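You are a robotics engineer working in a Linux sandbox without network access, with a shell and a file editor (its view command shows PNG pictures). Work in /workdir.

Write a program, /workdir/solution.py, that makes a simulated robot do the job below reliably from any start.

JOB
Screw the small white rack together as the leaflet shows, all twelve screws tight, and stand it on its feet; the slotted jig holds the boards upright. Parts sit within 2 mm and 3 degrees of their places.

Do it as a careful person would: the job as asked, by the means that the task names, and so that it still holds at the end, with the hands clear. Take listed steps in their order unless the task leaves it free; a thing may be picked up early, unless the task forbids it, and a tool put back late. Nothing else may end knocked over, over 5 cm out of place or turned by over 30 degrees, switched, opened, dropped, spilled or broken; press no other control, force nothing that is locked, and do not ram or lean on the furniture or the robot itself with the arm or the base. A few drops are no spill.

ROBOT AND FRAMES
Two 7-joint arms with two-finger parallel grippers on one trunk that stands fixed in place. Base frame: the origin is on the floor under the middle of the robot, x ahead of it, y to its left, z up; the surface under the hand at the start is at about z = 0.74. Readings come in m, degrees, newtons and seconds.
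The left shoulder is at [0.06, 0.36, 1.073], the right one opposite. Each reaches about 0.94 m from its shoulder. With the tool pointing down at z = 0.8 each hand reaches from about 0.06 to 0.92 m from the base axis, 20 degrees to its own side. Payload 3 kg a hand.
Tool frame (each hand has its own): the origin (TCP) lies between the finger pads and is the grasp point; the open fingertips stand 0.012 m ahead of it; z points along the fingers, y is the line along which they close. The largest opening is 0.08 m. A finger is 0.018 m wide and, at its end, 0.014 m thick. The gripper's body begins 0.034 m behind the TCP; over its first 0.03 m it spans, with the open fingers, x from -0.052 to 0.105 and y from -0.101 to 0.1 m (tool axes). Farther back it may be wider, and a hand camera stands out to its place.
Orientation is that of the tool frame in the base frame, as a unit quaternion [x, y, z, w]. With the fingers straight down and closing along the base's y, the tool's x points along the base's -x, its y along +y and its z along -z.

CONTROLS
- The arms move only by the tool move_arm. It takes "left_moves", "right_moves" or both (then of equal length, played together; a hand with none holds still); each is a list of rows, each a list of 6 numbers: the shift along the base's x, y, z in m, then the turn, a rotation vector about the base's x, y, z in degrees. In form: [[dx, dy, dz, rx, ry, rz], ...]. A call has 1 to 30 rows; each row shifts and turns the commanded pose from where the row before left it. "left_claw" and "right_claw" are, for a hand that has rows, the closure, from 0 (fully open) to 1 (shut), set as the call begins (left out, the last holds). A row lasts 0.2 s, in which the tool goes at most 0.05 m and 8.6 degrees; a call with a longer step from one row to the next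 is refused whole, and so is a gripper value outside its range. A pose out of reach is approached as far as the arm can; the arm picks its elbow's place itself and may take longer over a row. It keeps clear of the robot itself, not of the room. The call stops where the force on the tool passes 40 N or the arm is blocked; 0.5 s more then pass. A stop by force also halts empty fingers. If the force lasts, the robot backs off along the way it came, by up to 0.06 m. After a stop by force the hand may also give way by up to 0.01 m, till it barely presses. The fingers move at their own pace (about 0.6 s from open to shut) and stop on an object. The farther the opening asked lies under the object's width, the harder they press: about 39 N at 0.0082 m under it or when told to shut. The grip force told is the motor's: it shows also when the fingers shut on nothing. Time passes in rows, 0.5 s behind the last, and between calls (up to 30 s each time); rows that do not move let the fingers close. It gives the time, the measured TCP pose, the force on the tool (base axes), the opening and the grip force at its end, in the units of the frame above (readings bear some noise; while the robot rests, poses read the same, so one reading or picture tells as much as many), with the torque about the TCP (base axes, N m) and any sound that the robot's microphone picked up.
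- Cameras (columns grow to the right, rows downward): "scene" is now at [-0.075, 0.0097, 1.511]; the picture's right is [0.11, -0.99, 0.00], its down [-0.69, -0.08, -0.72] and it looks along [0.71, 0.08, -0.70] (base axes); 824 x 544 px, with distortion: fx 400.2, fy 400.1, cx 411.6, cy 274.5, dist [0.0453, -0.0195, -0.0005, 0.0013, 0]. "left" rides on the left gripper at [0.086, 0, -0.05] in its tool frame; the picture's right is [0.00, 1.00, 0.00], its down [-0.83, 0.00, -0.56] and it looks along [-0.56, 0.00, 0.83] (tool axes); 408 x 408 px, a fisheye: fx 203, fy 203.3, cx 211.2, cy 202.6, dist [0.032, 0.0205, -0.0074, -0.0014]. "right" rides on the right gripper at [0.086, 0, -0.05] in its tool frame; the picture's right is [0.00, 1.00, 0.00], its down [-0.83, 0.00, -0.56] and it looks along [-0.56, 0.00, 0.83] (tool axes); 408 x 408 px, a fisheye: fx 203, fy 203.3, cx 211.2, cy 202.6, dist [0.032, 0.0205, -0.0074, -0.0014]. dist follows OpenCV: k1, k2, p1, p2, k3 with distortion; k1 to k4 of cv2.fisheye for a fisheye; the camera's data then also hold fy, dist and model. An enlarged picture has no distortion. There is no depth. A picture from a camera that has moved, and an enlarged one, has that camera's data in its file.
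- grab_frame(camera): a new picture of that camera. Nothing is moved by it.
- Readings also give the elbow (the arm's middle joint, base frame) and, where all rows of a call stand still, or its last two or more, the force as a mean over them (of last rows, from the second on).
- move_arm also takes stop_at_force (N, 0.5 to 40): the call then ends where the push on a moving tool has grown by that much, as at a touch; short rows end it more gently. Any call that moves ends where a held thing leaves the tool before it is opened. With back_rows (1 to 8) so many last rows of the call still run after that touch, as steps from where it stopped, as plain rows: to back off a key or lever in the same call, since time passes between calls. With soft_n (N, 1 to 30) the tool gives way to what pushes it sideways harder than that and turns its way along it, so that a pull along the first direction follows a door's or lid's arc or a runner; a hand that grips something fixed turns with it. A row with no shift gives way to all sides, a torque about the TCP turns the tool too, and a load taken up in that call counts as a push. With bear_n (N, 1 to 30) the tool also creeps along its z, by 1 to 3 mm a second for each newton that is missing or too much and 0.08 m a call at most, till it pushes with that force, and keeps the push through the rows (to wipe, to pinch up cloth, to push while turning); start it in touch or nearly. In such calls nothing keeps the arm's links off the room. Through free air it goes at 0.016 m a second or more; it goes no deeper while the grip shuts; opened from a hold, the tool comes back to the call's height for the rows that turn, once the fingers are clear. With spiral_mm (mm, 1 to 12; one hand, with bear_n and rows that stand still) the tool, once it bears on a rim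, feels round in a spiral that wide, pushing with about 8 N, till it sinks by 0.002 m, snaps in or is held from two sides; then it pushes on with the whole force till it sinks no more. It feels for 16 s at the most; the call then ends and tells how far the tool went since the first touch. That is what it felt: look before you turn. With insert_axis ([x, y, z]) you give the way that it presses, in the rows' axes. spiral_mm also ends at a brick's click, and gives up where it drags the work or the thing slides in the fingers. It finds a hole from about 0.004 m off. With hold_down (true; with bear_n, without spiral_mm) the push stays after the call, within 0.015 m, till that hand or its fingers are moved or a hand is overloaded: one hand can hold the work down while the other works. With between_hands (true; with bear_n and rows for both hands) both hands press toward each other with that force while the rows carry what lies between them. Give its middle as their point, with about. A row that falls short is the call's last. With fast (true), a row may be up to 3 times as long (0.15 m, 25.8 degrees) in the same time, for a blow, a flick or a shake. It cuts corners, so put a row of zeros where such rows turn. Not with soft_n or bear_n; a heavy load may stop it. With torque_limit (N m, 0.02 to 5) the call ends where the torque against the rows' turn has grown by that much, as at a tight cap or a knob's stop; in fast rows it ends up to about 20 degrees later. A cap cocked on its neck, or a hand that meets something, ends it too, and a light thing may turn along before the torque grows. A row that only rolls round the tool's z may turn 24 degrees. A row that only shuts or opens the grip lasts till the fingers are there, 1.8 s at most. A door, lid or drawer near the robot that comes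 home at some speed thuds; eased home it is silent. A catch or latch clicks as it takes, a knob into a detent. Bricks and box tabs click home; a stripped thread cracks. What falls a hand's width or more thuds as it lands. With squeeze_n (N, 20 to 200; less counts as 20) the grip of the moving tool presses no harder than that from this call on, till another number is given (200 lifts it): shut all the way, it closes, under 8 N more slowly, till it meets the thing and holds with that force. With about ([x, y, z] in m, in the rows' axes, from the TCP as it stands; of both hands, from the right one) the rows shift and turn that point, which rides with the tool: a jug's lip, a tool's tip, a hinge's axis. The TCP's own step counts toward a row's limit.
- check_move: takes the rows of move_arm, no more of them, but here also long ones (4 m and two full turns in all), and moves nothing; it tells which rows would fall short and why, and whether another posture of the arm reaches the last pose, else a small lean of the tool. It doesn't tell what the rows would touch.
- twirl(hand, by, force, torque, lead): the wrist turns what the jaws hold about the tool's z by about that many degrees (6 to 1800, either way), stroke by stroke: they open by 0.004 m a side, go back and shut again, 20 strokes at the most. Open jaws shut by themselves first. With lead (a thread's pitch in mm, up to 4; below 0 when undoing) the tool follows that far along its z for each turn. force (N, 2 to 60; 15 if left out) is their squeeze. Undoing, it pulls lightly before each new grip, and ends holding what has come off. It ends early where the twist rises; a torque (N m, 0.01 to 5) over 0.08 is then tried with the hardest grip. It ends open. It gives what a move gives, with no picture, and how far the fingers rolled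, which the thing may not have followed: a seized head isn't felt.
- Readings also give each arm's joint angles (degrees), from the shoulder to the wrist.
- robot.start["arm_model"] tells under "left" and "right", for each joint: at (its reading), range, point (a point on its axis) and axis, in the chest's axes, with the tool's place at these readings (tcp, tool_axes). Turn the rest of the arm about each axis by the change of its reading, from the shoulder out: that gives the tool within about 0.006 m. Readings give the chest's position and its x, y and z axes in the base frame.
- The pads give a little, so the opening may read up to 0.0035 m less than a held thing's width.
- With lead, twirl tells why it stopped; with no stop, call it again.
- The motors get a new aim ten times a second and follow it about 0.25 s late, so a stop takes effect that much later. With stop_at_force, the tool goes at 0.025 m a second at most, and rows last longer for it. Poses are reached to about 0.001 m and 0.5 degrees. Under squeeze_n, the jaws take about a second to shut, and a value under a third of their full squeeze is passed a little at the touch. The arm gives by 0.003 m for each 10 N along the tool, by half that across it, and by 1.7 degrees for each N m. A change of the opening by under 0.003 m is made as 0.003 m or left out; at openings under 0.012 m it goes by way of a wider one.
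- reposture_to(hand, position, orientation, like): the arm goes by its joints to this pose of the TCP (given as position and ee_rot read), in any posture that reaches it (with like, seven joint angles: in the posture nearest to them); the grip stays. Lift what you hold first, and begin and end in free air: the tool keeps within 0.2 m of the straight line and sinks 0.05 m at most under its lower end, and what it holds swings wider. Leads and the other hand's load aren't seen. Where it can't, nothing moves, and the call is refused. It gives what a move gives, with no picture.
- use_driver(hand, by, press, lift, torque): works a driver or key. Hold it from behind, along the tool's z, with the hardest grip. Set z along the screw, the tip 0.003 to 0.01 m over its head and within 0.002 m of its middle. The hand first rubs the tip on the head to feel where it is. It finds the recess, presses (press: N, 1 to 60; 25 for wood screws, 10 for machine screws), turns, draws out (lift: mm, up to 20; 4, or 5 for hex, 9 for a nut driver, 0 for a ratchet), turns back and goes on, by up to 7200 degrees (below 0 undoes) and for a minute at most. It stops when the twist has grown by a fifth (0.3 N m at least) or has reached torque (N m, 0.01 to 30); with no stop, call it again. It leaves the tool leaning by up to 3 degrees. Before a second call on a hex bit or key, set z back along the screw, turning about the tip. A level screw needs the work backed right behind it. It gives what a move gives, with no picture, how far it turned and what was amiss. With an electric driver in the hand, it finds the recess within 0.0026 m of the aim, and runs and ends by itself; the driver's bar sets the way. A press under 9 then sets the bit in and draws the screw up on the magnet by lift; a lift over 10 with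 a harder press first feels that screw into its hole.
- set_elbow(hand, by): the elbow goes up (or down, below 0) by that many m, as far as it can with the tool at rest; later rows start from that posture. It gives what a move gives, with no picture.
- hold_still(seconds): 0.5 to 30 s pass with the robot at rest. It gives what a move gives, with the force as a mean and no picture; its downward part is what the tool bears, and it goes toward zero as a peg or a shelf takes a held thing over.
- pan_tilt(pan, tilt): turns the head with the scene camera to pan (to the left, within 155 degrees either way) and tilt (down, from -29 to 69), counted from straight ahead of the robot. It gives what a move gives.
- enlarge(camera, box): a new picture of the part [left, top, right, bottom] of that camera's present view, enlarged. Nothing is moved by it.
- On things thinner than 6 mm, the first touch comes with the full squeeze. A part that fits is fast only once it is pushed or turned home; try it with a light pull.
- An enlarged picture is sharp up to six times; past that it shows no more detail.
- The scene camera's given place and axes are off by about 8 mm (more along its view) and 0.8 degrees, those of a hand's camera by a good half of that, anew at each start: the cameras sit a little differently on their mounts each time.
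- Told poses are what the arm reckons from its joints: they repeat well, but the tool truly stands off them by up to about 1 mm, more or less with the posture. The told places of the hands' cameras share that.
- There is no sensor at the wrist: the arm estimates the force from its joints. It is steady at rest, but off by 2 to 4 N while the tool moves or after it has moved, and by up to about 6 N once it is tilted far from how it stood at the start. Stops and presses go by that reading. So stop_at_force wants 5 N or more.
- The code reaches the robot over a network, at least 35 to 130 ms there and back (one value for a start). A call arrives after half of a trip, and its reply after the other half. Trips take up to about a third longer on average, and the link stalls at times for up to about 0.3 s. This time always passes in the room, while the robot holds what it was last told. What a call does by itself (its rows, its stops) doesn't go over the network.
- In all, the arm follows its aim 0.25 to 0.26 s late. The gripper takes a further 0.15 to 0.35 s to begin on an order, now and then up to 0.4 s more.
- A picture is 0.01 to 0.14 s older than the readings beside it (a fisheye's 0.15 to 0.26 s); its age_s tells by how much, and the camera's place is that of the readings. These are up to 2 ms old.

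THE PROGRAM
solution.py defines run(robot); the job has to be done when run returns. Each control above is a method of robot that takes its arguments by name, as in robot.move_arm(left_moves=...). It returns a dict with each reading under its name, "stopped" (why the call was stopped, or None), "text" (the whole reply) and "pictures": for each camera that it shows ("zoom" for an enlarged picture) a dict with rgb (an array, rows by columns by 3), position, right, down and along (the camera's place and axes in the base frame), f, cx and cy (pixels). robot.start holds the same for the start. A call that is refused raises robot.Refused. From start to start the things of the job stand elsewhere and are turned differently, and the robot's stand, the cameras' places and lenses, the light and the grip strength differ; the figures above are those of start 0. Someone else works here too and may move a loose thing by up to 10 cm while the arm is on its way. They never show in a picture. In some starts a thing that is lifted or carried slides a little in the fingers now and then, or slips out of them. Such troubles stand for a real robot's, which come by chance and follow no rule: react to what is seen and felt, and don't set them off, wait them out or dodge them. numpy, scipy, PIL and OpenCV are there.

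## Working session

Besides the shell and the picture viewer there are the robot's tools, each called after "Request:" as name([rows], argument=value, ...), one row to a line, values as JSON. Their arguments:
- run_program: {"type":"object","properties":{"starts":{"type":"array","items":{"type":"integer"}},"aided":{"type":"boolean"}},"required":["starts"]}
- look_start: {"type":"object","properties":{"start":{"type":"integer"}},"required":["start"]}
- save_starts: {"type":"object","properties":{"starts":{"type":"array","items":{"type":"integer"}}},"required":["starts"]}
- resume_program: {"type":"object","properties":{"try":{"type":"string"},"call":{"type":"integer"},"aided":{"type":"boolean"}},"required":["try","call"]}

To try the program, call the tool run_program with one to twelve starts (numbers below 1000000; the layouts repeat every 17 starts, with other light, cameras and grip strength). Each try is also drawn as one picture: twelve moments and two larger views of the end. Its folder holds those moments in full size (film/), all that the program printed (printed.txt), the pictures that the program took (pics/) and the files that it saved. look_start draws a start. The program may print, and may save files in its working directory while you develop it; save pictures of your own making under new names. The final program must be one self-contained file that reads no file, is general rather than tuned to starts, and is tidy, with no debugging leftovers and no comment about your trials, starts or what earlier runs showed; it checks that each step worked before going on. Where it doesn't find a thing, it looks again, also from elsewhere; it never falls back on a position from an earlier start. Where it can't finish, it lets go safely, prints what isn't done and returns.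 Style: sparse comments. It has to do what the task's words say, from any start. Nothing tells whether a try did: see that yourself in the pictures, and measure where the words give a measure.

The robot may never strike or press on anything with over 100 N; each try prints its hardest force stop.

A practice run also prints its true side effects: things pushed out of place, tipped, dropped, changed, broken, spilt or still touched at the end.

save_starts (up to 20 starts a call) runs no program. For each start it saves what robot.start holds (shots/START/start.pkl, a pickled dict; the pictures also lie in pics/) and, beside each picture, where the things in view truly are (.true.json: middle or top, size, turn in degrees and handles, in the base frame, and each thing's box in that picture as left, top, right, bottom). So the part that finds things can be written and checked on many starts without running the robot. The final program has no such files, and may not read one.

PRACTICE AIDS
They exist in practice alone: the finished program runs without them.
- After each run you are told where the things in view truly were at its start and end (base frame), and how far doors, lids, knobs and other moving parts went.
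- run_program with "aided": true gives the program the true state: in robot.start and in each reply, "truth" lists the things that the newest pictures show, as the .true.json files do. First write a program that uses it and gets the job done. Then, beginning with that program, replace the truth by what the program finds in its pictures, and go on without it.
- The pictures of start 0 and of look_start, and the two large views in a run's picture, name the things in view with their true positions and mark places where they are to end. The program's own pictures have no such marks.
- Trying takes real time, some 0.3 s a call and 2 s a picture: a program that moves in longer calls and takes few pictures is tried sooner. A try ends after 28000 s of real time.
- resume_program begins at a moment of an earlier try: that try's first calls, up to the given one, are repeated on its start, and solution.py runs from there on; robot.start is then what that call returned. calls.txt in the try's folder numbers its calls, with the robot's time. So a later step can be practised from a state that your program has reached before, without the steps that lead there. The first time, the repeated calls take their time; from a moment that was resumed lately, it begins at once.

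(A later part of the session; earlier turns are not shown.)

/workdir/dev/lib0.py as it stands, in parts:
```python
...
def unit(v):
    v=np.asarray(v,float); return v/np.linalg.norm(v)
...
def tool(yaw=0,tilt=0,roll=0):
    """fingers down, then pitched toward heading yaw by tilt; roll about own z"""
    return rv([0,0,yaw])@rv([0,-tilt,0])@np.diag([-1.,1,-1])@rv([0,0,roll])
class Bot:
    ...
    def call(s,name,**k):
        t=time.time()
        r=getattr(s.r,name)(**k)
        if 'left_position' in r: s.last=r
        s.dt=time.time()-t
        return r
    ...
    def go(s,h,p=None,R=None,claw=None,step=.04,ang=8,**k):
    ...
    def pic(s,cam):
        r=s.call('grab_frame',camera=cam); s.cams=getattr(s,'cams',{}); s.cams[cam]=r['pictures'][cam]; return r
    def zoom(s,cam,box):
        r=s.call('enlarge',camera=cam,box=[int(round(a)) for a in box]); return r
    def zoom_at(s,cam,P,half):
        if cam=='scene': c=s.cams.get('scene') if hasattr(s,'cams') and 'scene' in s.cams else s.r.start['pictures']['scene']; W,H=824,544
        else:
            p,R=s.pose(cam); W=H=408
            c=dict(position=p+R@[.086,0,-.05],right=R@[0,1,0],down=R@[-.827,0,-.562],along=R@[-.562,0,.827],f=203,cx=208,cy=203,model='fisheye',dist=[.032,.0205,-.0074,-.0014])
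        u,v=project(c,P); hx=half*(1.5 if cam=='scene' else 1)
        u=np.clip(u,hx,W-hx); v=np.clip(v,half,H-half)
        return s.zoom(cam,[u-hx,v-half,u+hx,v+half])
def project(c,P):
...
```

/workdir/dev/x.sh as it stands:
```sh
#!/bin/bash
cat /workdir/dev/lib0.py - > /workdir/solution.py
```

```bash
cd /workdir/dev; cat > kin0.py <<'EOF'
LIM=np.array([[-164,164],[-99,99],[-164,164],[6,174],[-164,164],[-33,179],[-209,119.]])
SIDE={'left':-1,'right':1}
def _rz(a):
    c,s=np.cos(a),np.sin(a); M=np.zeros(np.shape(a)+(3,3)); M[...,0,0]=M[...,1,1]=c; M[...,1,0]=s; M[...,0,1]=-s; M[...,2,2]=1; return M
def _ry(a):
    c,s=np.cos(a),np.sin(a); M=np.zeros(np.shape(a)+(3,3)); M[...,0,0]=M[...,2,2]=c; M[...,0,2]=s; M[...,2,0]=-s; M[...,1,1]=1; return M
def shoulder(h): return np.array([.06,-.36*SIDE[h],1.073])
def fk(h,q):
    q=np.radians(q); s=SIDE[h]
    R3=_rz(s*q[...,0])@_ry(q[...,1])@_rz(s*q[...,2]); R4=R3@_ry(q[...,3]); R5=R4@_rz(s*q[...,4]); R6=R5@_ry(q[...,5]); R=R6@_rz(s*q[...,6])
    E=shoulder(h)+R3@[.0825,0,.316]; W=E+R4@[-.0825,0,.384]; p=W+R6@[-.088,0,.207]
    return dict(R3=R3,R4=R4,R5=R5,R6=R6,R=R,E=E,W=W,p=p)
def ik(h,p,R,margin=3):
    s=SIDE[h]; q7=np.radians(np.arange(-208,119,1.))
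    R6=R@_rz(-s*q7); W=p-R6@[-.088,0,.207]; v=np.einsum('nij,ni->nj',R6,shoulder(h)-W)
    a,b=np.hypot(.0825,.316),np.hypot(.0825,.384)
    c=((v*v).sum(1)-a*a-b*b)/(2*a*b); ok=abs(c)<1
    q7,R6,v,c=q7[ok],R6[ok],v[ok],c[ok]
    q4=np.arccos(c)+np.arctan2(.0825,.316)+np.arctan2(.0825,.384)
    v4=-np.array([-.0825,0,.384])-_ry(-q4)@[.0825,0,.316]
    c=v4[:,2]/np.hypot(v[:,0],v[:,2]); ok=abs(c)<1
    q7,R6,v,c,q4,v4=q7[ok],R6[ok],v[ok],c[ok],q4[ok],v4[ok]
    out=[]
    for g in(1,-1):
        q6=np.arctan2(-v[:,0],v[:,2])+g*np.arccos(c)
        u=np.einsum('nij,nj->ni',_ry(q6),v)
        a5=np.arctan2(v4[:,1],v4[:,0])-np.arctan2(u[:,1],u[:,0])
        R3=R6@_ry(-q6)@_rz(-a5)@_ry(-q4)
        for e in(1,-1):
            q2=e*np.arccos(np.clip(R3[:,2,2],-1,1))
            out.append(np.c_[s*np.arctan2(e*R3[:,1,2],e*R3[:,0,2]),q2,s*np.arctan2(e*R3[:,2,1],-e*R3[:,2,0]),q4,s*a5,q6,q7])
    Q=np.degrees(np.vstack(out)); Q[:,:6]=(Q[:,:6]+180)%360-180
    return Q[((Q>LIM[:,0]+margin)&(Q<LIM[:,1]-margin)).all(1)]
EOF
cat > /tmp/a.py <<'EOF'
exec(open('/workdir/dev/lib0.py').read()+open('/workdir/dev/kin0.py').read())
np.set_printoptions(precision=2)
print(fk('right',np.array([24.2, 10.9, -14.1, 132.2, -53.9, 4.6, 63.8]))['p'].round(4).tolist(),fk('left',np.array([8.2, 11.1, 25.3, 139.4, 51.7, 2.1, -64.6]))['p'].round(4).tolist())
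def show(name,h,p,R,n=8):
    Q=ik(h,np.array(p),R); Q=Q[abs(Q[:,0])<100]; Q=Q[Q[:,1]>-30]
    print(name,len(Q))
    if len(Q)==0: return
    F=fk(h,Q); assert np.abs(F['p']-p).max()<1e-6 and np.abs(F['R']-R).max()<1e-6
    o=np.argsort(F['E'][:,1])
    for i in o[np.linspace(0,len(o)-1,n).astype(int)]: print('   ',Q[i].round().astype(int),'E',F['E'][i],'W',F['W'][i])
show('place up','right',[.62,0,.945],tool(30,68,180))
show('place up far','right',[.70,.15,.945],tool(35,68,180))
show('place up near','right',[.58,-.12,.945],tool(25,68,180))
show('place up near head0','right',[.58,-.12,.945],tool(0,68,180))
show('place up near head60','right',[.58,-.12,.945],tool(60,68,180))
show('flip','left',[.6,0,.84],tool(0,90,0))
show('flip','left',[.6,0,.84],tool(0,90,180))
EOF
python3 /tmp/a.py
```

```text
[0.6403, -0.2006, 0.9655] [0.5504, 0.101, 0.9206]
place up 35
    [ -45   84   80  124 -161   48  -95] E [ 0.34 -0.53  1.09] W [ 0.5  -0.17  1.02]
    [ -44   80   79  124 -161   46  -91] E [ 0.34 -0.52  1.11] W [ 0.5  -0.17  1.02]
    [ -43   75   78  123 -160   45  -86] E [ 0.34 -0.51  1.14] W [ 0.5  -0.17  1.03]
    [ -42   70   76  123 -160   43  -81] E [ 0.34 -0.5   1.16] W [ 0.5  -0.17  1.04]
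    [ -40   65   75  123 -160   42  -76] E [ 0.34 -0.49  1.19] W [ 0.5  -0.17  1.04]
    [ -39   60   73  122 -160   40  -71] E [ 0.33 -0.48  1.21] W [ 0.5  -0.16  1.05]
    [ -37   55   71  122 -160   38  -66] E [ 0.33 -0.46  1.23] W [ 0.51 -0.16  1.06]
    [ -35   51   68  121 -161   37  -61] E [ 0.32 -0.45  1.25] W [ 0.51 -0.15  1.06]
place up far 150
    [ -17   96   85   88 -156   40 -110] E [ 0.38 -0.37  1.04] W [ 0.58 -0.03  0.99]
    [ -11   75   69   85 -151   31  -89] E [ 0.38 -0.35  1.13] W [ 0.59 -0.03  1.02]
    [   0   59   50   82 -150   23  -68] E [ 0.36 -0.3   1.19] W [ 0.6  -0.02  1.05]
    [  14   50   29   79 -153   16  -47] E [ 0.33 -0.25  1.22] W [0.6  0.   1.08]
    [  30   47    9   76 -160   11  -25] E [ 0.3  -0.2   1.23] W [0.59 0.03 1.1 ]
    [ 80  64 -53  78 154  14  72] E [ 0.18 -0.07  1.17] W [0.5  0.11 1.05]
    [ 88  75 -67  81 150  21  93] E [ 0.15 -0.05  1.12] W [0.49 0.11 1.02]
    [ 93  90 -80  84 150  27 111] E [ 0.13 -0.04  1.06] W [0.49 0.1  0.99]
place up near 0
place up near head0 102
    [ -58   83   83  146 -161   85  -82] E [ 0.3  -0.58  1.1 ] W [ 0.39 -0.21  1.03]
    [ -55   64   83  145 -151   77  -68] E [ 0.29 -0.55  1.2 ] W [ 0.4  -0.2   1.05]
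    [ -50   44   80  143 -143   67  -54] E [ 0.27 -0.48  1.29] W [ 0.41 -0.19  1.07]
    [ -38   22   68  140 -138   54  -39] E [ 0.22 -0.39  1.35] W [ 0.41 -0.18  1.09]
    [  26    9    4  138 -136   41  -25] E [ 0.18 -0.3   1.37] W [ 0.42 -0.16  1.1 ]
    [ -95  -17  124  135 -136   32  -13] E [ 0.14 -0.23  1.36] W [ 0.42 -0.14  1.1 ]
    [  95   23  -66  134 -138   27   -6] E [ 0.12 -0.2   1.35] W [ 0.42 -0.13  1.1 ]
    [ 100   30  -71  133 -140   23    2] E [ 0.11 -0.17  1.33] W [ 0.42 -0.12  1.1 ]
place up near head60 284
    [ -69   96   74  131 -117   14 -167] E [ 0.24 -0.62  1.02] W [ 0.49 -0.32  0.94]
    [ -61   76   71  122 -142   -2 -127] E [ 0.28 -0.6   1.12] W [ 0.53 -0.34  0.97]
    [ -61   75   71  121 -147   -3 -120] E [ 0.28 -0.59  1.13] W [ 0.54 -0.34  0.98]
    [ -59   73   73  119 -159   -4 -105] E [ 0.29 -0.59  1.14] W [ 0.55 -0.34  1.  ]
    [-58  65  81 122 145  -2 -38] E [ 0.28 -0.56  1.2 ] W [ 0.54 -0.29  1.09]
    [-57  51  80 129 120   8  -2] E [ 0.27 -0.53  1.26] W [ 0.5  -0.26  1.1 ]
    [ 58  14 -42 137 122  54  35] E [ 0.18 -0.28  1.37] W [ 0.45 -0.24  1.09]
    [100  77 -84 144 152  96  72] E [ 0.09 -0.04  1.14] W [ 0.42 -0.24  1.05]
flip 32
    [  99   66  -56  115 -109   39 -174] E [0.08 0.05 1.16] W [ 0.39 -0.01  0.93]
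    [  91   57  -47  116 -114   49 -178] E [0.11 0.06 1.2 ] W [ 0.39 -0.    0.93]
    [  82   50  -37  117 -119   57 -182] E [0.15 0.09 1.23] W [0.39 0.   0.93]
    [  68   44  -22  118 -125   66 -187] E [0.19 0.12 1.25] W [0.39 0.01 0.93]
    [  55   41  -10  119 -129   72 -191] E [0.22 0.15 1.26] W [0.39 0.02 0.93]
    [  40   41    5  120 -135   79 -196] E [0.26 0.18 1.26] W [0.39 0.02 0.92]
    [  29   42   16  121 -139   83 -200] E [0.28 0.21 1.26] W [0.39 0.03 0.92]
    [  17   45   27  122 -145   88 -205] E [0.31 0.24 1.25] W [0.39 0.04 0.92]
flip 46
    [  99   66  -56  115 -109   39    6] E [0.08 0.05 1.16] W [ 0.39 -0.01  0.93]
    [  87   53  -42  117 -116   53    0] E [0.13 0.07 1.21] W [0.39 0.   0.93]
    [  71   45  -25  118 -124   64   -6] E [0.18 0.11 1.24] W [0.39 0.01 0.93]
    [  49   41   -4  120 -131   75  -13] E [0.24 0.16 1.26] W [0.39 0.02 0.93]
    [  32   41   14  121 -138   82  -19] E [0.28 0.2  1.26] W [0.39 0.03 0.92]
    [  15   46   29  122 -146   89  -26] E [0.32 0.25 1.24] W [0.39 0.04 0.92]
    [   5   51   39  123 -152   93  -32] E [0.34 0.28 1.22] W [0.39 0.05 0.91]
    [  -5   58   47  124 -160   97  -39] E [0.36 0.32 1.19] W [0.39 0.06 0.91]
```

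```bash
cd /workdir/dev; cat >> lib0.py <<'EOF'
def aim(R,P,d):
    """TCP place that has the camera look at P from distance d, P a little ahead of the fingers"""
    return np.asarray(P)-R@(unit([-.40,0,.92])*d+[.086,0,-.05])
EOF
./x.sh <<'EOF'
def run(robot):
    b=Bot(robot); log=[]
    r=b.pic('scene')
    T={}
    for t in robot.start['truth']+r['truth']: T.setdefault(t['name'],t)
    A=np.array(T['small ladder frame']['centre']); H=np.array(T['electric cross screwdriver']['centre'])+[-.163,-.044,0]; H[2]=.768
    def shot(h,P,half):
        b.zoom_at(h,P,half); 
        r0=b.call('hold_still',seconds=.5); z=b.zoom_at(h,P,half); r1=b.call('hold_still',seconds=.5)
        log.append((h,{k:v for k,v in r0.items() if k.startswith(h)},z['pictures']['zoom'],{k:v for k,v in r1.items() if k.startswith(h)}))
    b.go('left',[.5,.35,1.05])
    for yaw,tilt,d in[(0,-15,.2),(0,-15,.3),(0,10,.22),(0,-35,.22),(50,-15,.2),(100,-15,.2),(150,-15,.2),(180,-15,.2),(100,-35,.2),(-30,-15,.2),(-70,-15,.2),(0,-15,.2)]:
        R=tool(yaw,tilt); b.go('right',aim(R,H,d),R); shot('right',H,90)
    b.go('right',[.5,-.35,1.05],tool())
    for yaw,tilt,d in[(0,-15,.2),(0,-15,.3),(0,10,.22),(0,-35,.22),(-50,-15,.2),(-100,-15,.2),(-150,-15,.2),(-180,-15,.2),(-100,-35,.2),(30,-15,.2),(70,-15,.2),(0,-15,.2)]:
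        R=tool(yaw,tilt); b.go('left',aim(R,A,d),R); shot('left',A,115)
    pickle.dump((log,A,H),open('log.pkl','wb'))
EOF
```

```text
(no output)
```

Request:
run_program(starts=[0,15], aided=true)

```text
start 0: the program ran to its end; ended at 108 s after 123 calls; force stops 0; side effects: none; picture: runs/007_start0/film.png
truly, at the start (base frame, m): small ladder frame middle [0.645, 0.1, 0.747], turned -90.0 degrees; small shelf board middle [0.732, 0.559, 0.795], turned 3.0 degrees; small shelf board middle [0.735, 0.509, 0.795], turned 3.0 degrees; small shelf board middle [0.738, 0.459, 0.795], turned 3.0 degrees; small ladder frame middle [0.725, 0.346, 0.765], turned 174.0 degrees; electric cross screwdriver middle [0.822, -0.156, 0.901], turned -90.0 degrees; cross screwdriver middle [0.824, -0.245, 0.843], turned -90.0 degrees; way bar (green end pushed in: it drives in; red: o middle [0.817, -0.156, 0.85], slid to 0.005 (shut -0.005, open 0.005); screw holder middle [0.73, -0.2, 0.775], turned -90.0 degrees; electric cross screwdriver shaft middle [0.823, -0.155, 0.797], turned to -0.1 degrees (shut 0.0, open 360.0); shelf board insert middle [0.74, 0.434, 0.755], turned -87.0 degrees; slotted jig middle [0.81, 0.103, 0.76], turned -85.0 degrees
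truly, at the end (base frame, m): small ladder frame middle [0.645, 0.1, 0.747], turned -90.0 degrees; small shelf board middle [0.732, 0.559, 0.795], turned 3.0 degrees; small shelf board middle [0.735, 0.509, 0.795], turned 3.0 degrees; small shelf board middle [0.738, 0.459, 0.795], turned 3.0 degrees; small ladder frame middle [0.725, 0.346, 0.765], turned 174.0 degrees; black screw middle [0.774, -0.093, 0.743], turned -80.0 degrees; black screw middle [0.711, -0.084, 0.743], turned -89.0 degrees; black screw middle [0.75, -0.104, 0.747], turned 132.0 degrees; slotted jig middle [0.81, 0.103, 0.76], turned -85.0 degrees; way bar (green end pushed in: it drives in; red: o middle [0.818, -0.15, 0.85], slid to 0.005 (shut -0.005, open 0.005); electric cross screwdriver middle [0.821, -0.152, 0.901], turned -128.0 degrees; electric cross screwdriver shaft middle [0.823, -0.155, 0.797], turned to -0.1 degrees (shut 0.0, open 360.0); screw holder middle [0.73, -0.2, 0.775], turned -90.0 degrees; rack leaflet middle [1.017, 0.028, 0.873], turned -85.0 degrees; shelf board insert middle [0.74, 0.434, 0.755], turned -87.0 degrees; cross screwdriver middle [0.824, -0.245, 0.843], turned -90.0 degrees
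truly, parts that move: way bar (green end pushed in: it drives in; red: o slides from -5 (shut) to 5 (open) mm: 5 at the start, 5 to 5 on the way, 5 at the end; electric cross screwdriver shaft turns from 0 (shut) to 360 (open) degrees: -0.1 at the start, -0.1 to -0.1 on the way, -0.1 at the end
t t=41.8 aim [ 0.6941 -0.2203  0.8952] err [ 0.0638  0.7859 -0.2492] F [0.4, 0.2, -0.1] w 0.08 0.0 q [9.4, 35.5, 0.9, 92.1, 9.9, 64.6, 35.2] None 2.0s []
right t=45.8 aim [ 0.6729 -0.2381  0.8952] err [ 0.8236  0.425  -0.3492] F [1.6, -0.3, -0.1] w 0.08 0.0 q [11.2, 27.7, -3.3, 106.7, 21.1, 51.1, 64.3] None 0.9s []
right t=50.4 aim [ 0.6996 -0.2     0.8952] err [1.2283 0.3    0.3508] F [1.0, -0.6, -0.4] w 0.08 0.1 q [9.9, 39.5, 4.2, 84.7, 0.7, 70.7, 13.2] None 1.2s []
right t=55.5 aim [ 0.5  -0.35  1.05] err [2.  1.5 0.2] F [1.4, -1.1, -0.4] w 0.08 0.0 q [2.5, -16.6, -0.9, 140.0, -0.5, 56.8, 1.8] None 1.8s []
left t=57.9 aim [0.6856 0.1    0.8742] err [-0.3717 -0.3     1.6508] F [-0.9, 1.1, -0.4] w 0.08 0.2 q [16.9, 43.8, 5.8, 80.7, 1.3, 69.6, 20.9] None 1.3s []
left t=61.2 aim [0.6708 0.1    0.9732] err [-0.4933  0.      0.4489] F [-0.4, 1.0, -0.7] w 0.08 0.1 q [16.8, 34.1, 6.3, 82.1, 1.9, 77.6, 21.7] None 0.6s []
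left t=65.0 aim [0.617  0.1    0.8962] err [-0.2543  0.2     0.6487] F [0.9, -0.7, 0.8] w 0.08 0.1 q [23.3, 21.4, 2.1, 120.1, -10.1, 29.9, 33.7] None 1.2s []
left t=69.3 aim [0.7306 0.1    0.8723] err [-17.0346  -0.2      3.6028] F [-1.2, 1.4, -0.4] w 0.08 0.0 q [16.6, 73.0, 7.6, 27.8, 2.4, 106.6, 20.7] None 1.2s []
left t=73.5 aim [0.6711 0.0689 0.8742] err [0.221  0.4798 0.2508] F [-0.2, 1.3, 0.7] w 0.08 0.1 q [18.3, 44.1, 11.5, 80.9, -14.4, 70.2, -15.9] None 1.0s []
left t=77.7 aim [0.638  0.06   0.8742] err [0.4452 0.3554 0.4508] F [1.8, -1.4, 1.3] w 0.08 0.0 q [15.9, 35.8, 17.0, 97.7, -28.8, 57.0, -51.9] None 0.9s []
left t=81.8 aim [0.6099 0.0797 0.8742] err [ 0.6362 -0.6141  0.6508] F [1.4, -1.5, -0.2] w 0.08 0.0 q [6.3, 27.3, 23.1, 116.0, -40.3, 37.2, -91.6] None 1.2s []
left t=85.4 aim [0.6044 0.1    0.8742] err [0.5717 0.2    1.0508] F [0.6, -0.3, 0.6] w 0.08 0.0 q [-4.2, 25.5, 29.0, 122.8, -42.3, 26.4, -122.3] None 0.6s []
left t=90.5 aim [0.6308 0.0196 0.8527] err [-0.3222  0.0063  0.8012] F [0.2, -0.4, -0.1] w 0.08 0.0 q [30.3, 46.7, 11.2, 82.0, -39.2, 75.9, -42.1] None 1.3s []
left t=96.7 aim [0.6801 0.1203 0.8742] err [0.1638 1.0141 1.2508] F [-1.2, 0.2, -0.4] w 0.08 0.1 q [15.8, 38.7, 3.0, 90.1, 11.1, 61.5, 42.3] None 1.8s []
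left t=100.7 aim [0.6589 0.1381 0.8742] err [0.0236 0.575  0.5508] F [0.4, 0.0, -0.2] w 0.08 0.2 q [18.6, 30.4, -1.3, 106.3, 22.1, 46.0, 71.9] None 0.9s []
left t=105.5 aim [0.6856 0.1    0.8742] err [0.8283 0.3    0.3508] F [-1.4, 2.0, 0.2] w 0.08 0.1 q [16.5, 44.1, 6.1, 80.3, 1.6, 69.8, 20.7] None 1.2s []

start 15: the program ran to its end; ended at 113 s after 123 calls; force stops 0; side effects: none; picture: runs/007_start15/film.png
truly, at the start (base frame, m): small ladder frame middle [0.645, 0.0, 0.747], turned -90.0 degrees; small shelf board middle [0.718, 0.454, 0.795], turned 2.0 degrees; small shelf board middle [0.72, 0.404, 0.795], turned 2.0 degrees; small shelf board middle [0.722, 0.354, 0.795], turned 2.0 degrees; small ladder frame middle [0.727, 0.247, 0.765], turned 2.0 degrees; electric cross screwdriver middle [0.822, -0.256, 0.901], turned -90.0 degrees; way bar (green end pushed in: it drives in; red: o middle [0.817, -0.256, 0.85], slid to 0.005 (shut -0.005, open 0.005); screw holder middle [0.73, -0.3, 0.775], turned -90.0 degrees; cross screwdriver middle [0.824, -0.345, 0.843], turned -90.0 degrees; slotted jig middle [0.8, -0.028, 0.76], turned -88.0 degrees; shelf board insert middle [0.723, 0.329, 0.755], turned -88.0 degrees
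truly, at the end (base frame, m): small ladder frame middle [0.645, 0.0, 0.747], turned -90.0 degrees; small shelf board middle [0.718, 0.454, 0.795], turned 2.0 degrees; small shelf board middle [0.72, 0.404, 0.795], turned 2.0 degrees; small shelf board middle [0.722, 0.354, 0.795], turned 2.0 degrees; small ladder frame middle [0.727, 0.247, 0.765], turned 2.0 degrees; slotted jig middle [0.8, -0.028, 0.76], turned -88.0 degrees; way bar (green end pushed in: it drives in; red: o middle [0.824, -0.246, 0.85], slid to 0.005 (shut -0.005, open 0.005); electric cross screwdriver middle [0.828, -0.248, 0.901], turned -124.0 degrees; screw holder middle [0.733, -0.295, 0.775], turned -90.0 degrees; shelf board insert middle [0.723, 0.329, 0.755], turned -88.0 degrees; cross screwdriver middle [0.827, -0.339, 0.843], turned -90.0 degrees; rack leaflet middle [1.067, 0.021, 0.873], turned -86.0 degrees
truly, parts that move: way bar (green end pushed in: it drives in; red: o slides from -5 (shut) to 5 (open) mm: 5 at the start, 5 to 5 on the way, 5 at the end
8, 1.0, -0.6] w 0.0799 0.0 q [3.2, 33.7, -2.0, 94.9, 10.2, 64.5, 26.3] None 2.0s []
right t=50.4 aim [ 0.6729 -0.3381  0.8952] err [ 0.9236 -0.075   0.1508] F [0.6, 0.8, -0.9] w 0.0799 0.1 q [4.6, 26.8, -6.3, 107.9, 21.5, 52.8, 55.1] None 1.0s []
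right t=55.3 aim [ 0.6996 -0.3     0.8952] err [ 1.3283 -0.2    -0.2492] F [0.5, -1.3, -1.8] w 0.0799 0.1 q [3.8, 36.4, 1.4, 89.9, 0.9, 68.8, 4.6] None 1.2s []
right t=60.5 aim [ 0.5  -0.35  1.05] err [ 3.   1.4 -0.3] F [-0.7, 0.0, -0.5] w 0.0799 0.0 q [1.7, -16.5, -0.3, 139.9, 0.4, 56.6, 1.4] None 1.4s []
left t=63.3 aim [0.6856 0.     0.8742] err [0.0283 0.4    0.1508] F [0.2, 1.2, -0.5] w 0.0799 0.0 q [25.1, 53.6, 5.0, 63.4, 3.0, 76.3, 27.7] None 1.4s []
left t=67.0 aim [0.6708 0.     0.9732] err [-0.0933  0.3    -0.6511] F [0.3, 1.6, -2.0] w 0.0799 0.0 q [25.1, 44.3, 5.5, 65.2, 3.4, 83.5, 28.9] None 0.6s []
left t=71.0 aim [0.617  0.     0.8962] err [-0.1543  0.1    -0.6513] F [-1.1, 0.6, -1.7] w 0.0799 0.1 q [33.7, 28.5, -0.2, 108.3, -9.5, 35.2, 41.1] None 1.2s []
left t=75.2 aim [0.7306 0.     0.8723] err [-33.8346   0.8      6.2028] F [-0.1, 2.0, -2.9] w 0.0799 0.2 q [24.1, 67.3, 6.7, 37.8, 3.9, 94.3, 27.1] None 0.9s []
left t=79.7 aim [ 0.6711 -0.0311  0.8742] err [-0.479  -0.7202  0.6508] F [1.9, 0.4, -2.1] w 0.0799 0.1 q [29.2, 56.3, 8.2, 58.4, -11.2, 80.5, -12.0] None 0.9s []
left t=84.1 aim [ 0.638  -0.04    0.8742] err [ 0.6452 -0.2446 -0.2492] F [0.6, 1.0, -0.1] w 0.0799 0.1 q [28.0, 45.3, 13.2, 80.3, -25.4, 64.9, -49.1] None 1.0s []
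left t=88.8 aim [ 0.6099 -0.0203  0.8742] err [ 0.0362 -1.3141  0.6508] F [-0.9, -1.2, -1.7] w 0.0799 0.1 q [19.0, 34.6, 20.0, 102.9, -37.4, 43.7, -87.4] None 1.2s []
left t=92.7 aim [ 0.6044 -0.      0.8742] err [-0.0283 -1.1     0.0508] F [-0.9, 0.4, -0.4] w 0.0799 0.1 q [9.3, 31.9, 25.7, 111.4, -41.1, 32.5, -116.1] None 0.7s []
left t=97.9 aim [ 0.6308 -0.0804  0.8527] err [-0.0222 -1.0937 -0.5988] F [1.0, 1.5, -0.5] w 0.0799 0.1 q [42.0, 63.9, 6.7, 50.4, -33.5, 89.5, -45.9] None 1.3s []
left t=102.0 aim [0.6801 0.0203 0.8742] err [-39.0362 -76.6859 -16.1492] F [1.2, -1.3, 0.2] w 0.0799 0.1 q [40.1, 76.3, 4.7, 25.2, -22.7, 104.4, -26.4] None 0.9s []
left t=105.5 aim [0.6589 0.0381 0.8742] err [-17.9764 -85.025  -15.3492] F [0.5, 0.0, 0.1] w 0.0799 0.0 q [39.3, 75.9, 1.1, 25.3, -15.5, 105.4, -17.0] None 0.6s []
left t=110.1 aim [0.6856 0.     0.8742] err [-0.1717  0.3     0.5508] F [-0.1, 0.3, -2.1] w 0.0799 0.1 q [28.4, 53.6, -0.5, 63.1, 7.5, 76.8, 25.7] None 1.0s []
```

```bash
cd /workdir; find runs/007_start0 -name log.pkl; cat > /tmp/a.py <<'EOF'
exec(open('/workdir/dev/lib0.py').read()+open('/workdir/dev/kin0.py').read())
import glob
from scipy.optimize import least_squares
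for run in('007_start0','007_start15'):
  log,A,H=pickle.load(open(glob.glob(f'runs/{run}/**/log.pkl',recursive=True)[0],'rb'))
  ims=[]
  for h,r0,z,r1 in log:
    p=np.array(r0[h+'_position']);R=Rot.from_quat(r0[h+'_ee_rot']).as_matrix()
    p1=np.array(r1[h+'_position'])
    C=np.c_[z['right'],z['down'],z['along']]
    F=fk(h,np.array(r0[h+'_joint angles']))
    print(h,(R.T@(z['position']-p)*1000).round(1),Rot.from_matrix(R.T@C@np.array([[0,-.827,-.5622],[1,0,0],[0,-.5622,.827]]).T).as_rotvec(degrees=True).round(2),'settle',((p1-p)*1000).round(1),'fk',((F['p']-p)*1000).round(1))
    ims.append(z['rgb'][:,:,::-1])
  if run=='007_start0': cv2.imwrite('/tmp/m.png',cv2.resize(np.vstack([np.hstack(ims[i:i+6]) for i in range(0,24,6)]),None,fx=.6,fy=.6,interpolation=cv2.INTER_AREA))
EOF
python3 /tmp/a.py
```

```text
runs/007_start0/log.pkl
right [ 85.6   0.2 -50.2] [ 0.09 -0.07  0.03] settle [0. 0. 0.] fk [ 0.1 -0.5 -0.7]
right [ 85.9   0.2 -50.6] [ 0.12 -0.03  0.02] settle [0. 0. 0.] fk [-0.   0.3 -0.5]
right [ 85.8  -0.  -50.6] [ 0.08 -0.1  -0.09] settle [0. 0. 0.] fk [ 0.3 -0.4  0.5]
right [ 85.6   0.1 -50.9] [ 0.13  0.04 -0.04] settle [0. 0. 0.] fk [ 0.  -0.5 -0.2]
right [ 85.8  -0.4 -50.7] [0.13 0.09 0.01] settle [0. 0. 0.] fk [ 0.2 -0.5 -0.2]
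right [ 86.4  -0.4 -50.7] [-0.03  0.12  0.01] settle [0. 0. 0.] fk [-0.1 -0.1  0.2]
right [ 86.6  -0.4 -50.4] [-0.11  0.06 -0.1 ] settle [0. 0. 0.] fk [0.4 0.3 0.4]
right [ 86.7  -0.2 -50.5] [-0.07  0.04 -0.11] settle [0. 0. 0.] fk [0.1 0.1 0.4]
right [ 86.2  -0.4 -50.4] [0.1  0.05 0.04] settle [-0.1  0.   0. ] fk [ 0.3 -0.7 -0.3]
right [ 85.9   0.5 -50.9] [ 0.06 -0.16 -0.1 ] settle [0.  0.  0.1] fk [ 0.6 -0.1  0.6]
right [ 86.1   0.5 -50.6] [-0.   -0.09  0.  ] settle [ 0.   0.  -0.1] fk [ 0.  -0.6 -0.4]
right [ 85.5  -0.2 -50.6] [ 0.02 -0.01 -0.07] settle [0. 0. 0.] fk [ 0.2  0.1 -0.2]
left [ 86.    1.  -50.4] [ 0.13 -0.06 -0.01] settle [0. 0. 0.] fk [ 0.4 -0.4  0.6]
left [ 86.1   1.3 -50.9] [ 0.13 -0.06 -0.  ] settle [0. 0. 0.] fk [ 0.  -0.2  0.3]
left [ 86.    1.1 -50.8] [ 0.05 -0.03  0.  ] settle [0.  0.  0.1] fk [-0.3  0.   0.1]
left [ 86.4   0.9 -50.7] [ 0.13 -0.11 -0.06] settle [0. 0. 0.] fk [-0.1 -0.5  0.3]
left [ 86.8   0.9 -50.1] [ 0.04 -0.15 -0.04] settle [0.1 0.  0. ] fk [-0.1 -0.6  0.4]
left [ 87.2  -0.1 -50.7] [-0.06 -0.03 -0.12] settle [0. 0. 0.] fk [-0.3 -0.5  0. ]
left [ 87.   -0.6 -50.5] [-0.13 -0.03  0.01] settle [ 0.   0.  -0.1] fk [ 0.3  0.8 -0.6]
left [ 86.5  -0.9 -50.4] [-0.11  0.07 -0.08] settle [0. 0. 0.] fk [-0.2 -0.  -0.1]
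left [ 87.1   0.1 -50. ] [ 0.03 -0.01 -0.  ] settle [ 0.   0.  -0.1] fk [ 0.1  0.6 -0.5]
left [ 85.8   0.6 -50.6] [ 0.05 -0.06 -0.01] settle [0.  0.  0.1] fk [-0.2  0.8 -0.6]
left [ 85.2   0.  -50.9] [ 0.03 -0.04 -0.02] settle [0.  0.  0.1] fk [ 0.   0.7 -0.1]
left [ 86.1   1.3 -50.6] [ 0.16 -0.01 -0.06] settle [0.1 0.  0. ] fk [-0.5  0.1 -1. ]
right [ 86.   -0.2 -50.8] [ 0.04 -0.08 -0.11] settle [-0.1  0.  -0.1] fk [-0.3  0.6 -0.6]
right [ 85.9  -0.2 -50.7] [ 0.02 -0.07 -0.09] settle [0.  0.  0.1] fk [-0.1 -0.9 -0.6]
right [ 85.5  -0.3 -50.2] [-0.01 -0.02 -0.09] settle [0.1 0.  0. ] fk [ 0.3 -0.3  0.1]
right [ 85.8   0.2 -51. ] [0.03 0.13 0.05] settle [-0.1  0.4  0.2] fk [ 0.2 -0.3 -0.6]
right [ 85.8  -0.5 -50.2] [ 0.01 -0.05 -0.05] settle [0. 0. 0.] fk [-0.4 -0.  -1. ]
right [ 86.4  -0.4 -50.6] [ 0.09 -0.07 -0.1 ] settle [0. 0. 0.] fk [-0.   0.4 -0.3]
right [ 86.7  -0.4 -50.6] [ 0.05  0.05 -0.09] settle [0. 0. 0.] fk [-0.1 -0.4 -0.4]
right [ 86.6   0.3 -50.6] [ 0.06  0.09 -0.02] settle [0. 0. 0.] fk [-0.5  0.5 -0.2]
right [ 86.5  -0.4 -50.5] [ 0.13  0.04 -0.08] settle [-0.2 -0.2  0.1] fk [ 0.4 -0.2  0.5]
right [ 85.9  -0.1 -50.6] [ 0.03 -0.09 -0.17] settle [0. 0. 0.] fk [-0.5  0.4 -0.5]
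right [ 86.3   0.6 -50.7] [ 0.06  0.01 -0.09] settle [0.1 0.1 0.1] fk [0.1 0.1 0.2]
right [ 85.7  -0.1 -50.7] [ 0.06 -0.03 -0.05] settle [0. 0. 0.] fk [ 0.1 -0.4 -0.3]
left [ 85.8   1.2 -50.7] [ 0.09 -0.08 -0.07] settle [ 0.   0.  -0.1] fk [-0.3  0.4 -0. ]
left [ 85.4   1.  -51.1] [ 0.07 -0.06 -0.07] settle [0. 0. 0.] fk [ 0.3 -0.6  0.4]
left [ 85.3   0.8 -50.5] [-0.04 -0.04 -0.07] settle [0. 0. 0.] fk [0.9 0.3 0.8]
left [ 85.6   0.7 -50.9] [-0.03 -0.02 -0.01] settle [0. 0. 0.] fk [-0.3 -0.6  0.1]
left [ 86.6   1.2 -50.6] [ 0.01 -0.08 -0.14] settle [0. 0. 0.] fk [-0.3 -0.4  0.3]
left [ 87.3   0.6 -50.5] [ 0.1   0.02 -0.1 ] settle [ 0.  -0.1  0. ] fk [-0.2  0.1 -0. ]
left [ 87.4  -0.6 -50.4] [ 0.02  0.05 -0.14] settle [0. 0. 0.] fk [0.3 0.4 0.1]
left [ 86.9  -1.  -50.5] [ 0.05  0.04 -0.06] settle [0. 0. 0.] fk [ 0.1  0.4 -0.1]
left [ 87.2   0.6 -50.1] [ 0.04  0.05 -0.01] settle [0. 0. 0.] fk [ 0.2 -0.1  0.5]
left [ 86.9   0.8 -50.2] [-0.   -0.01 -0.07] settle [-0.1  0.   0. ] fk [-0.5 -0.3  0. ]
left [ 86.5   0.8 -50.3] [ 0.06  0.06 -0.12] settle [ 0.   0.  -0.1] fk [-0.2 -0.5  0.1]
left [ 85.6   0.8 -50.9] [ 0.   -0.06 -0.1 ] settle [0.  0.  0.1] fk [ 0.2 -0.5  0.7]
```

View /tmp/m.png

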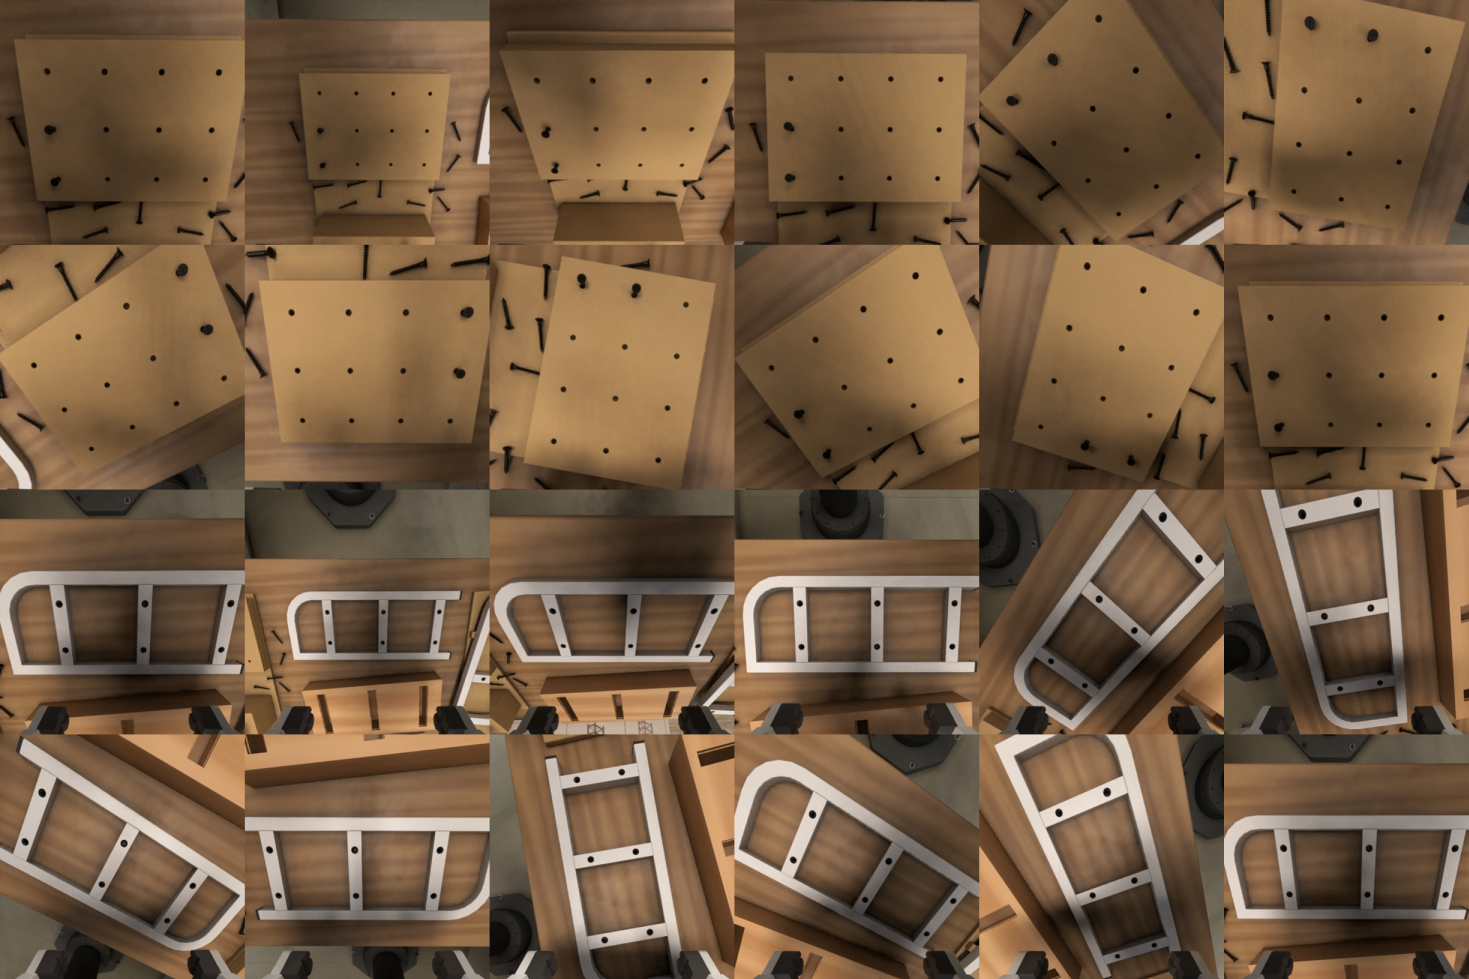

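```bash
cd /workdir; cat > /tmp/a.py <<'EOF'
exec(open('/workdir/dev/lib0.py').read()+open('/workdir/dev/kin0.py').read())
import glob
from scipy.optimize import least_squares
C0=np.array([[0,-.827,-.5622],[1,0,0],[0,-.5622,.827]]); C0=Rot.from_matrix(C0).as_matrix()
def blobs(im):
    g=im.astype(np.float32).sum(2); bg=cv2.morphologyEx(g,cv2.MORPH_CLOSE,cv2.getStructuringElement(2,(25,25)))
    d=1-g/bg; n,l,st,c=cv2.connectedComponentsWithStats((d>.45).astype(np.uint8)); out=[]
    for i in range(1,n):
        x,y,w,h,a=st[i]
        if 10<a<300 and a>.55*w*h and max(w,h)<1.7*min(w,h) and x>2 and y>2 and x+w<406 and y+h<406:
            W=np.clip(d[y-2:y+h+2,x-2:x+w+2]-.25,0,.3); yy,xx=np.mgrid[y-2:y+h+2,x-2:x+w+2]; out.append([(W*xx).sum()/W.sum(),(W*yy).sum()/W.sum()])
    return np.array(out)
for run in('007_start0','007_start15'):
  log,A,H=pickle.load(open(f'runs/{run}/log.pkl','rb'))
  for hand in('right','left'):
    if hand=='right': P0=np.array([H+[i*.045,j*.045,0] for i in(-1,0,1) for j in(-1.5,-.5,.5,1.5)])
    else: P0=np.array([A+[i*.028,.03+j*.095,.007] for i in(-1,1) for j in(-1,0,1)])
    if run=='007_start0' and hand=='right': P0=P0[[0,1,2,3,5,6,7,9,10,11]]
    obs=[];V=[]
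    for k,(h,r0,z,r1) in enumerate([l for l in log if l[0]==hand]):
        if hand=='right' and run=='007_start15' and k>2: pass
        B=blobs(z['rgb']); U=project(z,P0); V.append((r0,z))
        D=np.linalg.norm(U[:,None]-B[None],axis=2)
        for i in range(len(P0)):
            if D[i].min()<22: obs.append((k,i,*B[D[i].argmin()]))
    obs=np.array(obs); K=obs[:,0].astype(int); I=obs[:,1].astype(int)
    f=np.array([z['f'] for _,z in V])[K]; c=np.array([[z['cx'],z['cy']] for _,z in V])[K]
    for mode in('cam','tcp'):
        if mode=='cam':
            Rt=np.array([Rot.from_matrix(np.c_[z['right'],z['down'],z['along']]@C0.T).as_matrix() for _,z in V]); pt=np.array([z['position'] for _,z in V])-Rt@[.086,0,-.0505]
        else:
            Rt=np.array([Rot.from_quat(r[hand+'_ee_rot']).as_matrix() for r,_ in V]); pt=np.array([r[hand+'_position'] for r,_ in V])
        def res(x):
            Rc=Rt@Rot.from_rotvec(x[3:6]).as_matrix()@C0; pc=pt+Rt@(x[:3]+[.086,0,-.0505])
            P=P0+x[6:].reshape(-1,3); d=np.einsum('nij,ni->nj',Rc[K],P[I]-pc[K])
            return ((d[:,:2]/d[:,2:]-(obs[:,2:]-c)/f[:,None])*d[:,2:]*1000).ravel()
        s=least_squares(res,np.zeros(6+P0.size),loss='soft_l1',f_scale=.3,x_scale=1e-3)
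        e=res(s.x).reshape(-1,2)
        print(run,hand,mode,len(obs),'t',(s.x[:3]*1000).round(2),'r',np.degrees(s.x[3:6]).round(2),'rms',np.median(abs(e)).round(3))
        print('    per view',np.array([np.median(e[K==k],0) for k in range(len(V))]).round(1).tolist())
        if mode=='cam': print('    P',((P0+s.x[6:].reshape(-1,3)-(H if hand=='right' else A))*1000).round(1).tolist())
EOF
python3 /tmp/a.py
```

```text
007_start0 right cam 119 t [-5.66 -4.02  1.66] r [ 0.32 -0.18 -1.13] rms 0.049
    per view [[-0.2, 0.1], [0.0, -0.0], [0.0, 0.0], [0.1, 0.0], [0.0, 0.0], [-0.1, 0.1], [-0.0, -0.0], [0.1, -0.0], [0.1, -0.0], [-0.1, -0.0], [-0.0, -0.1], [0.1, -0.1]]
    P [[-41.9, -68.6, -0.9], [-42.7, -23.6, -1.0], [-43.5, 21.4, -1.1], [-44.3, 66.4, -1.3], [2.3, -22.8, -0.9], [1.5, 22.1, -1.1], [0.7, 67.2, -1.3], [47.3, -22.1, -1.2], [46.5, 22.9, -1.1], [45.7, 67.9, -1.3]]
007_start0 right tcp 119 t [-5.84 -3.58  1.52] r [ 0.03 -0.05 -0.12] rms 0.111
    per view [[-0.2, 0.1], [0.0, -0.0], [-0.0, 0.1], [0.1, -0.1], [-0.3, -0.1], [0.1, -0.0], [0.2, 0.0], [-0.0, -0.0], [-0.0, 0.2], [0.1, 0.2], [-0.1, -0.2], [0.1, -0.1]]
007_start0 left cam 70 t [ 0.62 -1.29 -3.47] r [ 0.02  0.03 -0.18] rms 0.053
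    per view [[0.0, 0.1], [-0.0, -0.0], [-0.1, -0.0], [0.1, -0.1], [-0.1, -0.1], [-0.0, -0.0], [0.0, -0.0], [-0.1, -0.0], [0.0, 0.0], [0.0, 0.1], [0.1, -0.1], [-0.0, 0.2]]
    P [[-28.0, -79.4, 6.7], [-28.4, 20.7, 6.4], [-28.9, 120.8, 6.3], [28.0, -79.1, 6.6], [27.6, 20.9, 6.4], [27.2, 121.0, 6.1]]
007_start0 left tcp 70 t [ 0.9  -1.09 -2.51] r [-0.13 -0.07  0.28] rms 0.099
    per view [[-0.2, 0.1], [-0.0, 0.0], [0.0, -0.1], [0.0, -0.0], [-0.0, 0.1], [-0.0, -0.1], [0.2, 0.1], [0.2, -0.1], [-0.2, -0.2], [-0.0, 0.2], [0.1, 0.3], [0.0, -0.0]]
007_start15 right cam 124 t [-6.84 -8.13 20.76] r [-4.03 -1.73  3.23] rms 0.668
    per view [[4.2, 2.7], [0.4, -0.0], [3.1, 0.3], [0.7, 1.4], [-0.1, -0.3], [-0.0, -0.6], [0.0, -0.0], [-0.9, -0.1], [0.2, -0.0], [-1.3, -0.2], [-1.5, 0.1], [-0.8, -0.6]]
    P [[-41.2, -54.8, -4.1], [-38.1, -13.3, -4.1], [-34.9, 28.6, -4.1], [-32.1, 71.0, -4.4], [0.8, -58.4, -4.3], [4.1, -16.4, -3.6], [7.3, 25.2, -2.6], [10.3, 66.7, -1.4], [40.4, -59.1, 2.4], [44.8, -19.6, -1.4], [47.8, 21.5, 1.0], [51.3, 62.7, 1.3]]
007_start15 right tcp 124 t [-6.39 -7.85 21.02] r [-4.03 -1.79  3.43] rms 0.599
    per view [[3.9, 2.8], [0.5, 0.0], [2.9, 0.1], [0.7, 1.0], [-0.1, -0.3], [0.1, -0.4], [-0.0, -0.0], [-0.7, 0.0], [0.1, -0.1], [-1.5, -0.2], [-1.6, -0.0], [-1.3, -0.6]]
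007_start15 left cam 67 t [-3.14  4.16  1.21] r [ 0.65 -0.36 -0.23] rms 0.105
    per view [[0.0, -0.1], [-0.2, -0.0], [0.0, 0.0], [0.3, 0.1], [-0.0, -0.1], [-0.1, 0.3], [0.1, 0.2], [-0.2, -0.1], [-0.0, -0.1], [0.1, -0.0], [-0.0, 0.0], [-0.1, 0.1]]
    P [[-26.7, -77.9, 6.4], [-27.2, 22.0, 6.6], [-27.7, 121.8, 6.8], [29.2, -77.6, 6.7], [28.6, 22.2, 7.5], [28.2, 122.0, 6.8]]
007_start15 left tcp 67 t [-3.16  4.25  3.01] r [ 0.61 -0.5   0.02] rms 0.13
    per view [[0.1, -0.3], [-0.2, 0.1], [0.1, -0.1], [0.2, 0.2], [0.1, -0.0], [-0.3, 0.3], [0.2, 0.1], [-0.1, -0.1], [-0.0, -0.2], [0.2, 0.0], [-0.1, -0.0], [-0.1, 0.2]]
```

```bash
cd /workdir/dev; ./x.sh <<'EOF'
def run(robot):
    b=Bot(robot); log=[]
    def shot(h,P,half,yaw,tilt,d):
        R=tool(yaw,tilt); b.go(h,aim(R,P,d),R)
        r0=b.call('hold_still',seconds=.5); z=b.zoom_at(h,P,half)
        log.append((h,z['pictures']['zoom']))
    shot('right',[.666,-.31,.743],34,0,-25,.16)
    shot('right',[.666,-.31,.743],34,-60,-10,.16)
    b.go('right',[.55,-.4,1.0],tool())
    shot('left',[.645,.121,.754],50,0,-25,.16)
    shot('left',[.617,.121,.754],20,0,-25,.16)
    shot('left',[.617,.121,.754],20,0,10,.16)
    shot('left',[.645,-.02,.754],75,-20,-10,.2)
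    shot('left',[.645,.23,.754],75,0,-20,.2)
    shot('left',[.81,.103,.78],125,-10,15,.25)
    shot('left',[.81,.103,.78],50,-15,15,.17)
    shot('left',[.81,.103,.78],50,-60,10,.17)
    b.go('left',[.6,.3,1.0],tool())
    shot('left',[.735,.346,.77],140,0,-10,.25)
    b.go('left',[.6,.5,1.0],tool())
    shot('left',[.735,.509,.84],110,0,-10,.22)
    shot('left',[.65,.509,.795],70,0,35,.19)
    shot('left',[.65,.509,.82],25,0,35,.17)
    b.go('left',[.6,.5,1.0],tool())
    b.go('right',[.5,-.4,1.1],tool())
    b.pic('scene')
    b.zoom('scene',[215,200,360,320])
    pickle.dump(log,open('log.pkl','wb'))
EOF
```

```text
(no output)
```

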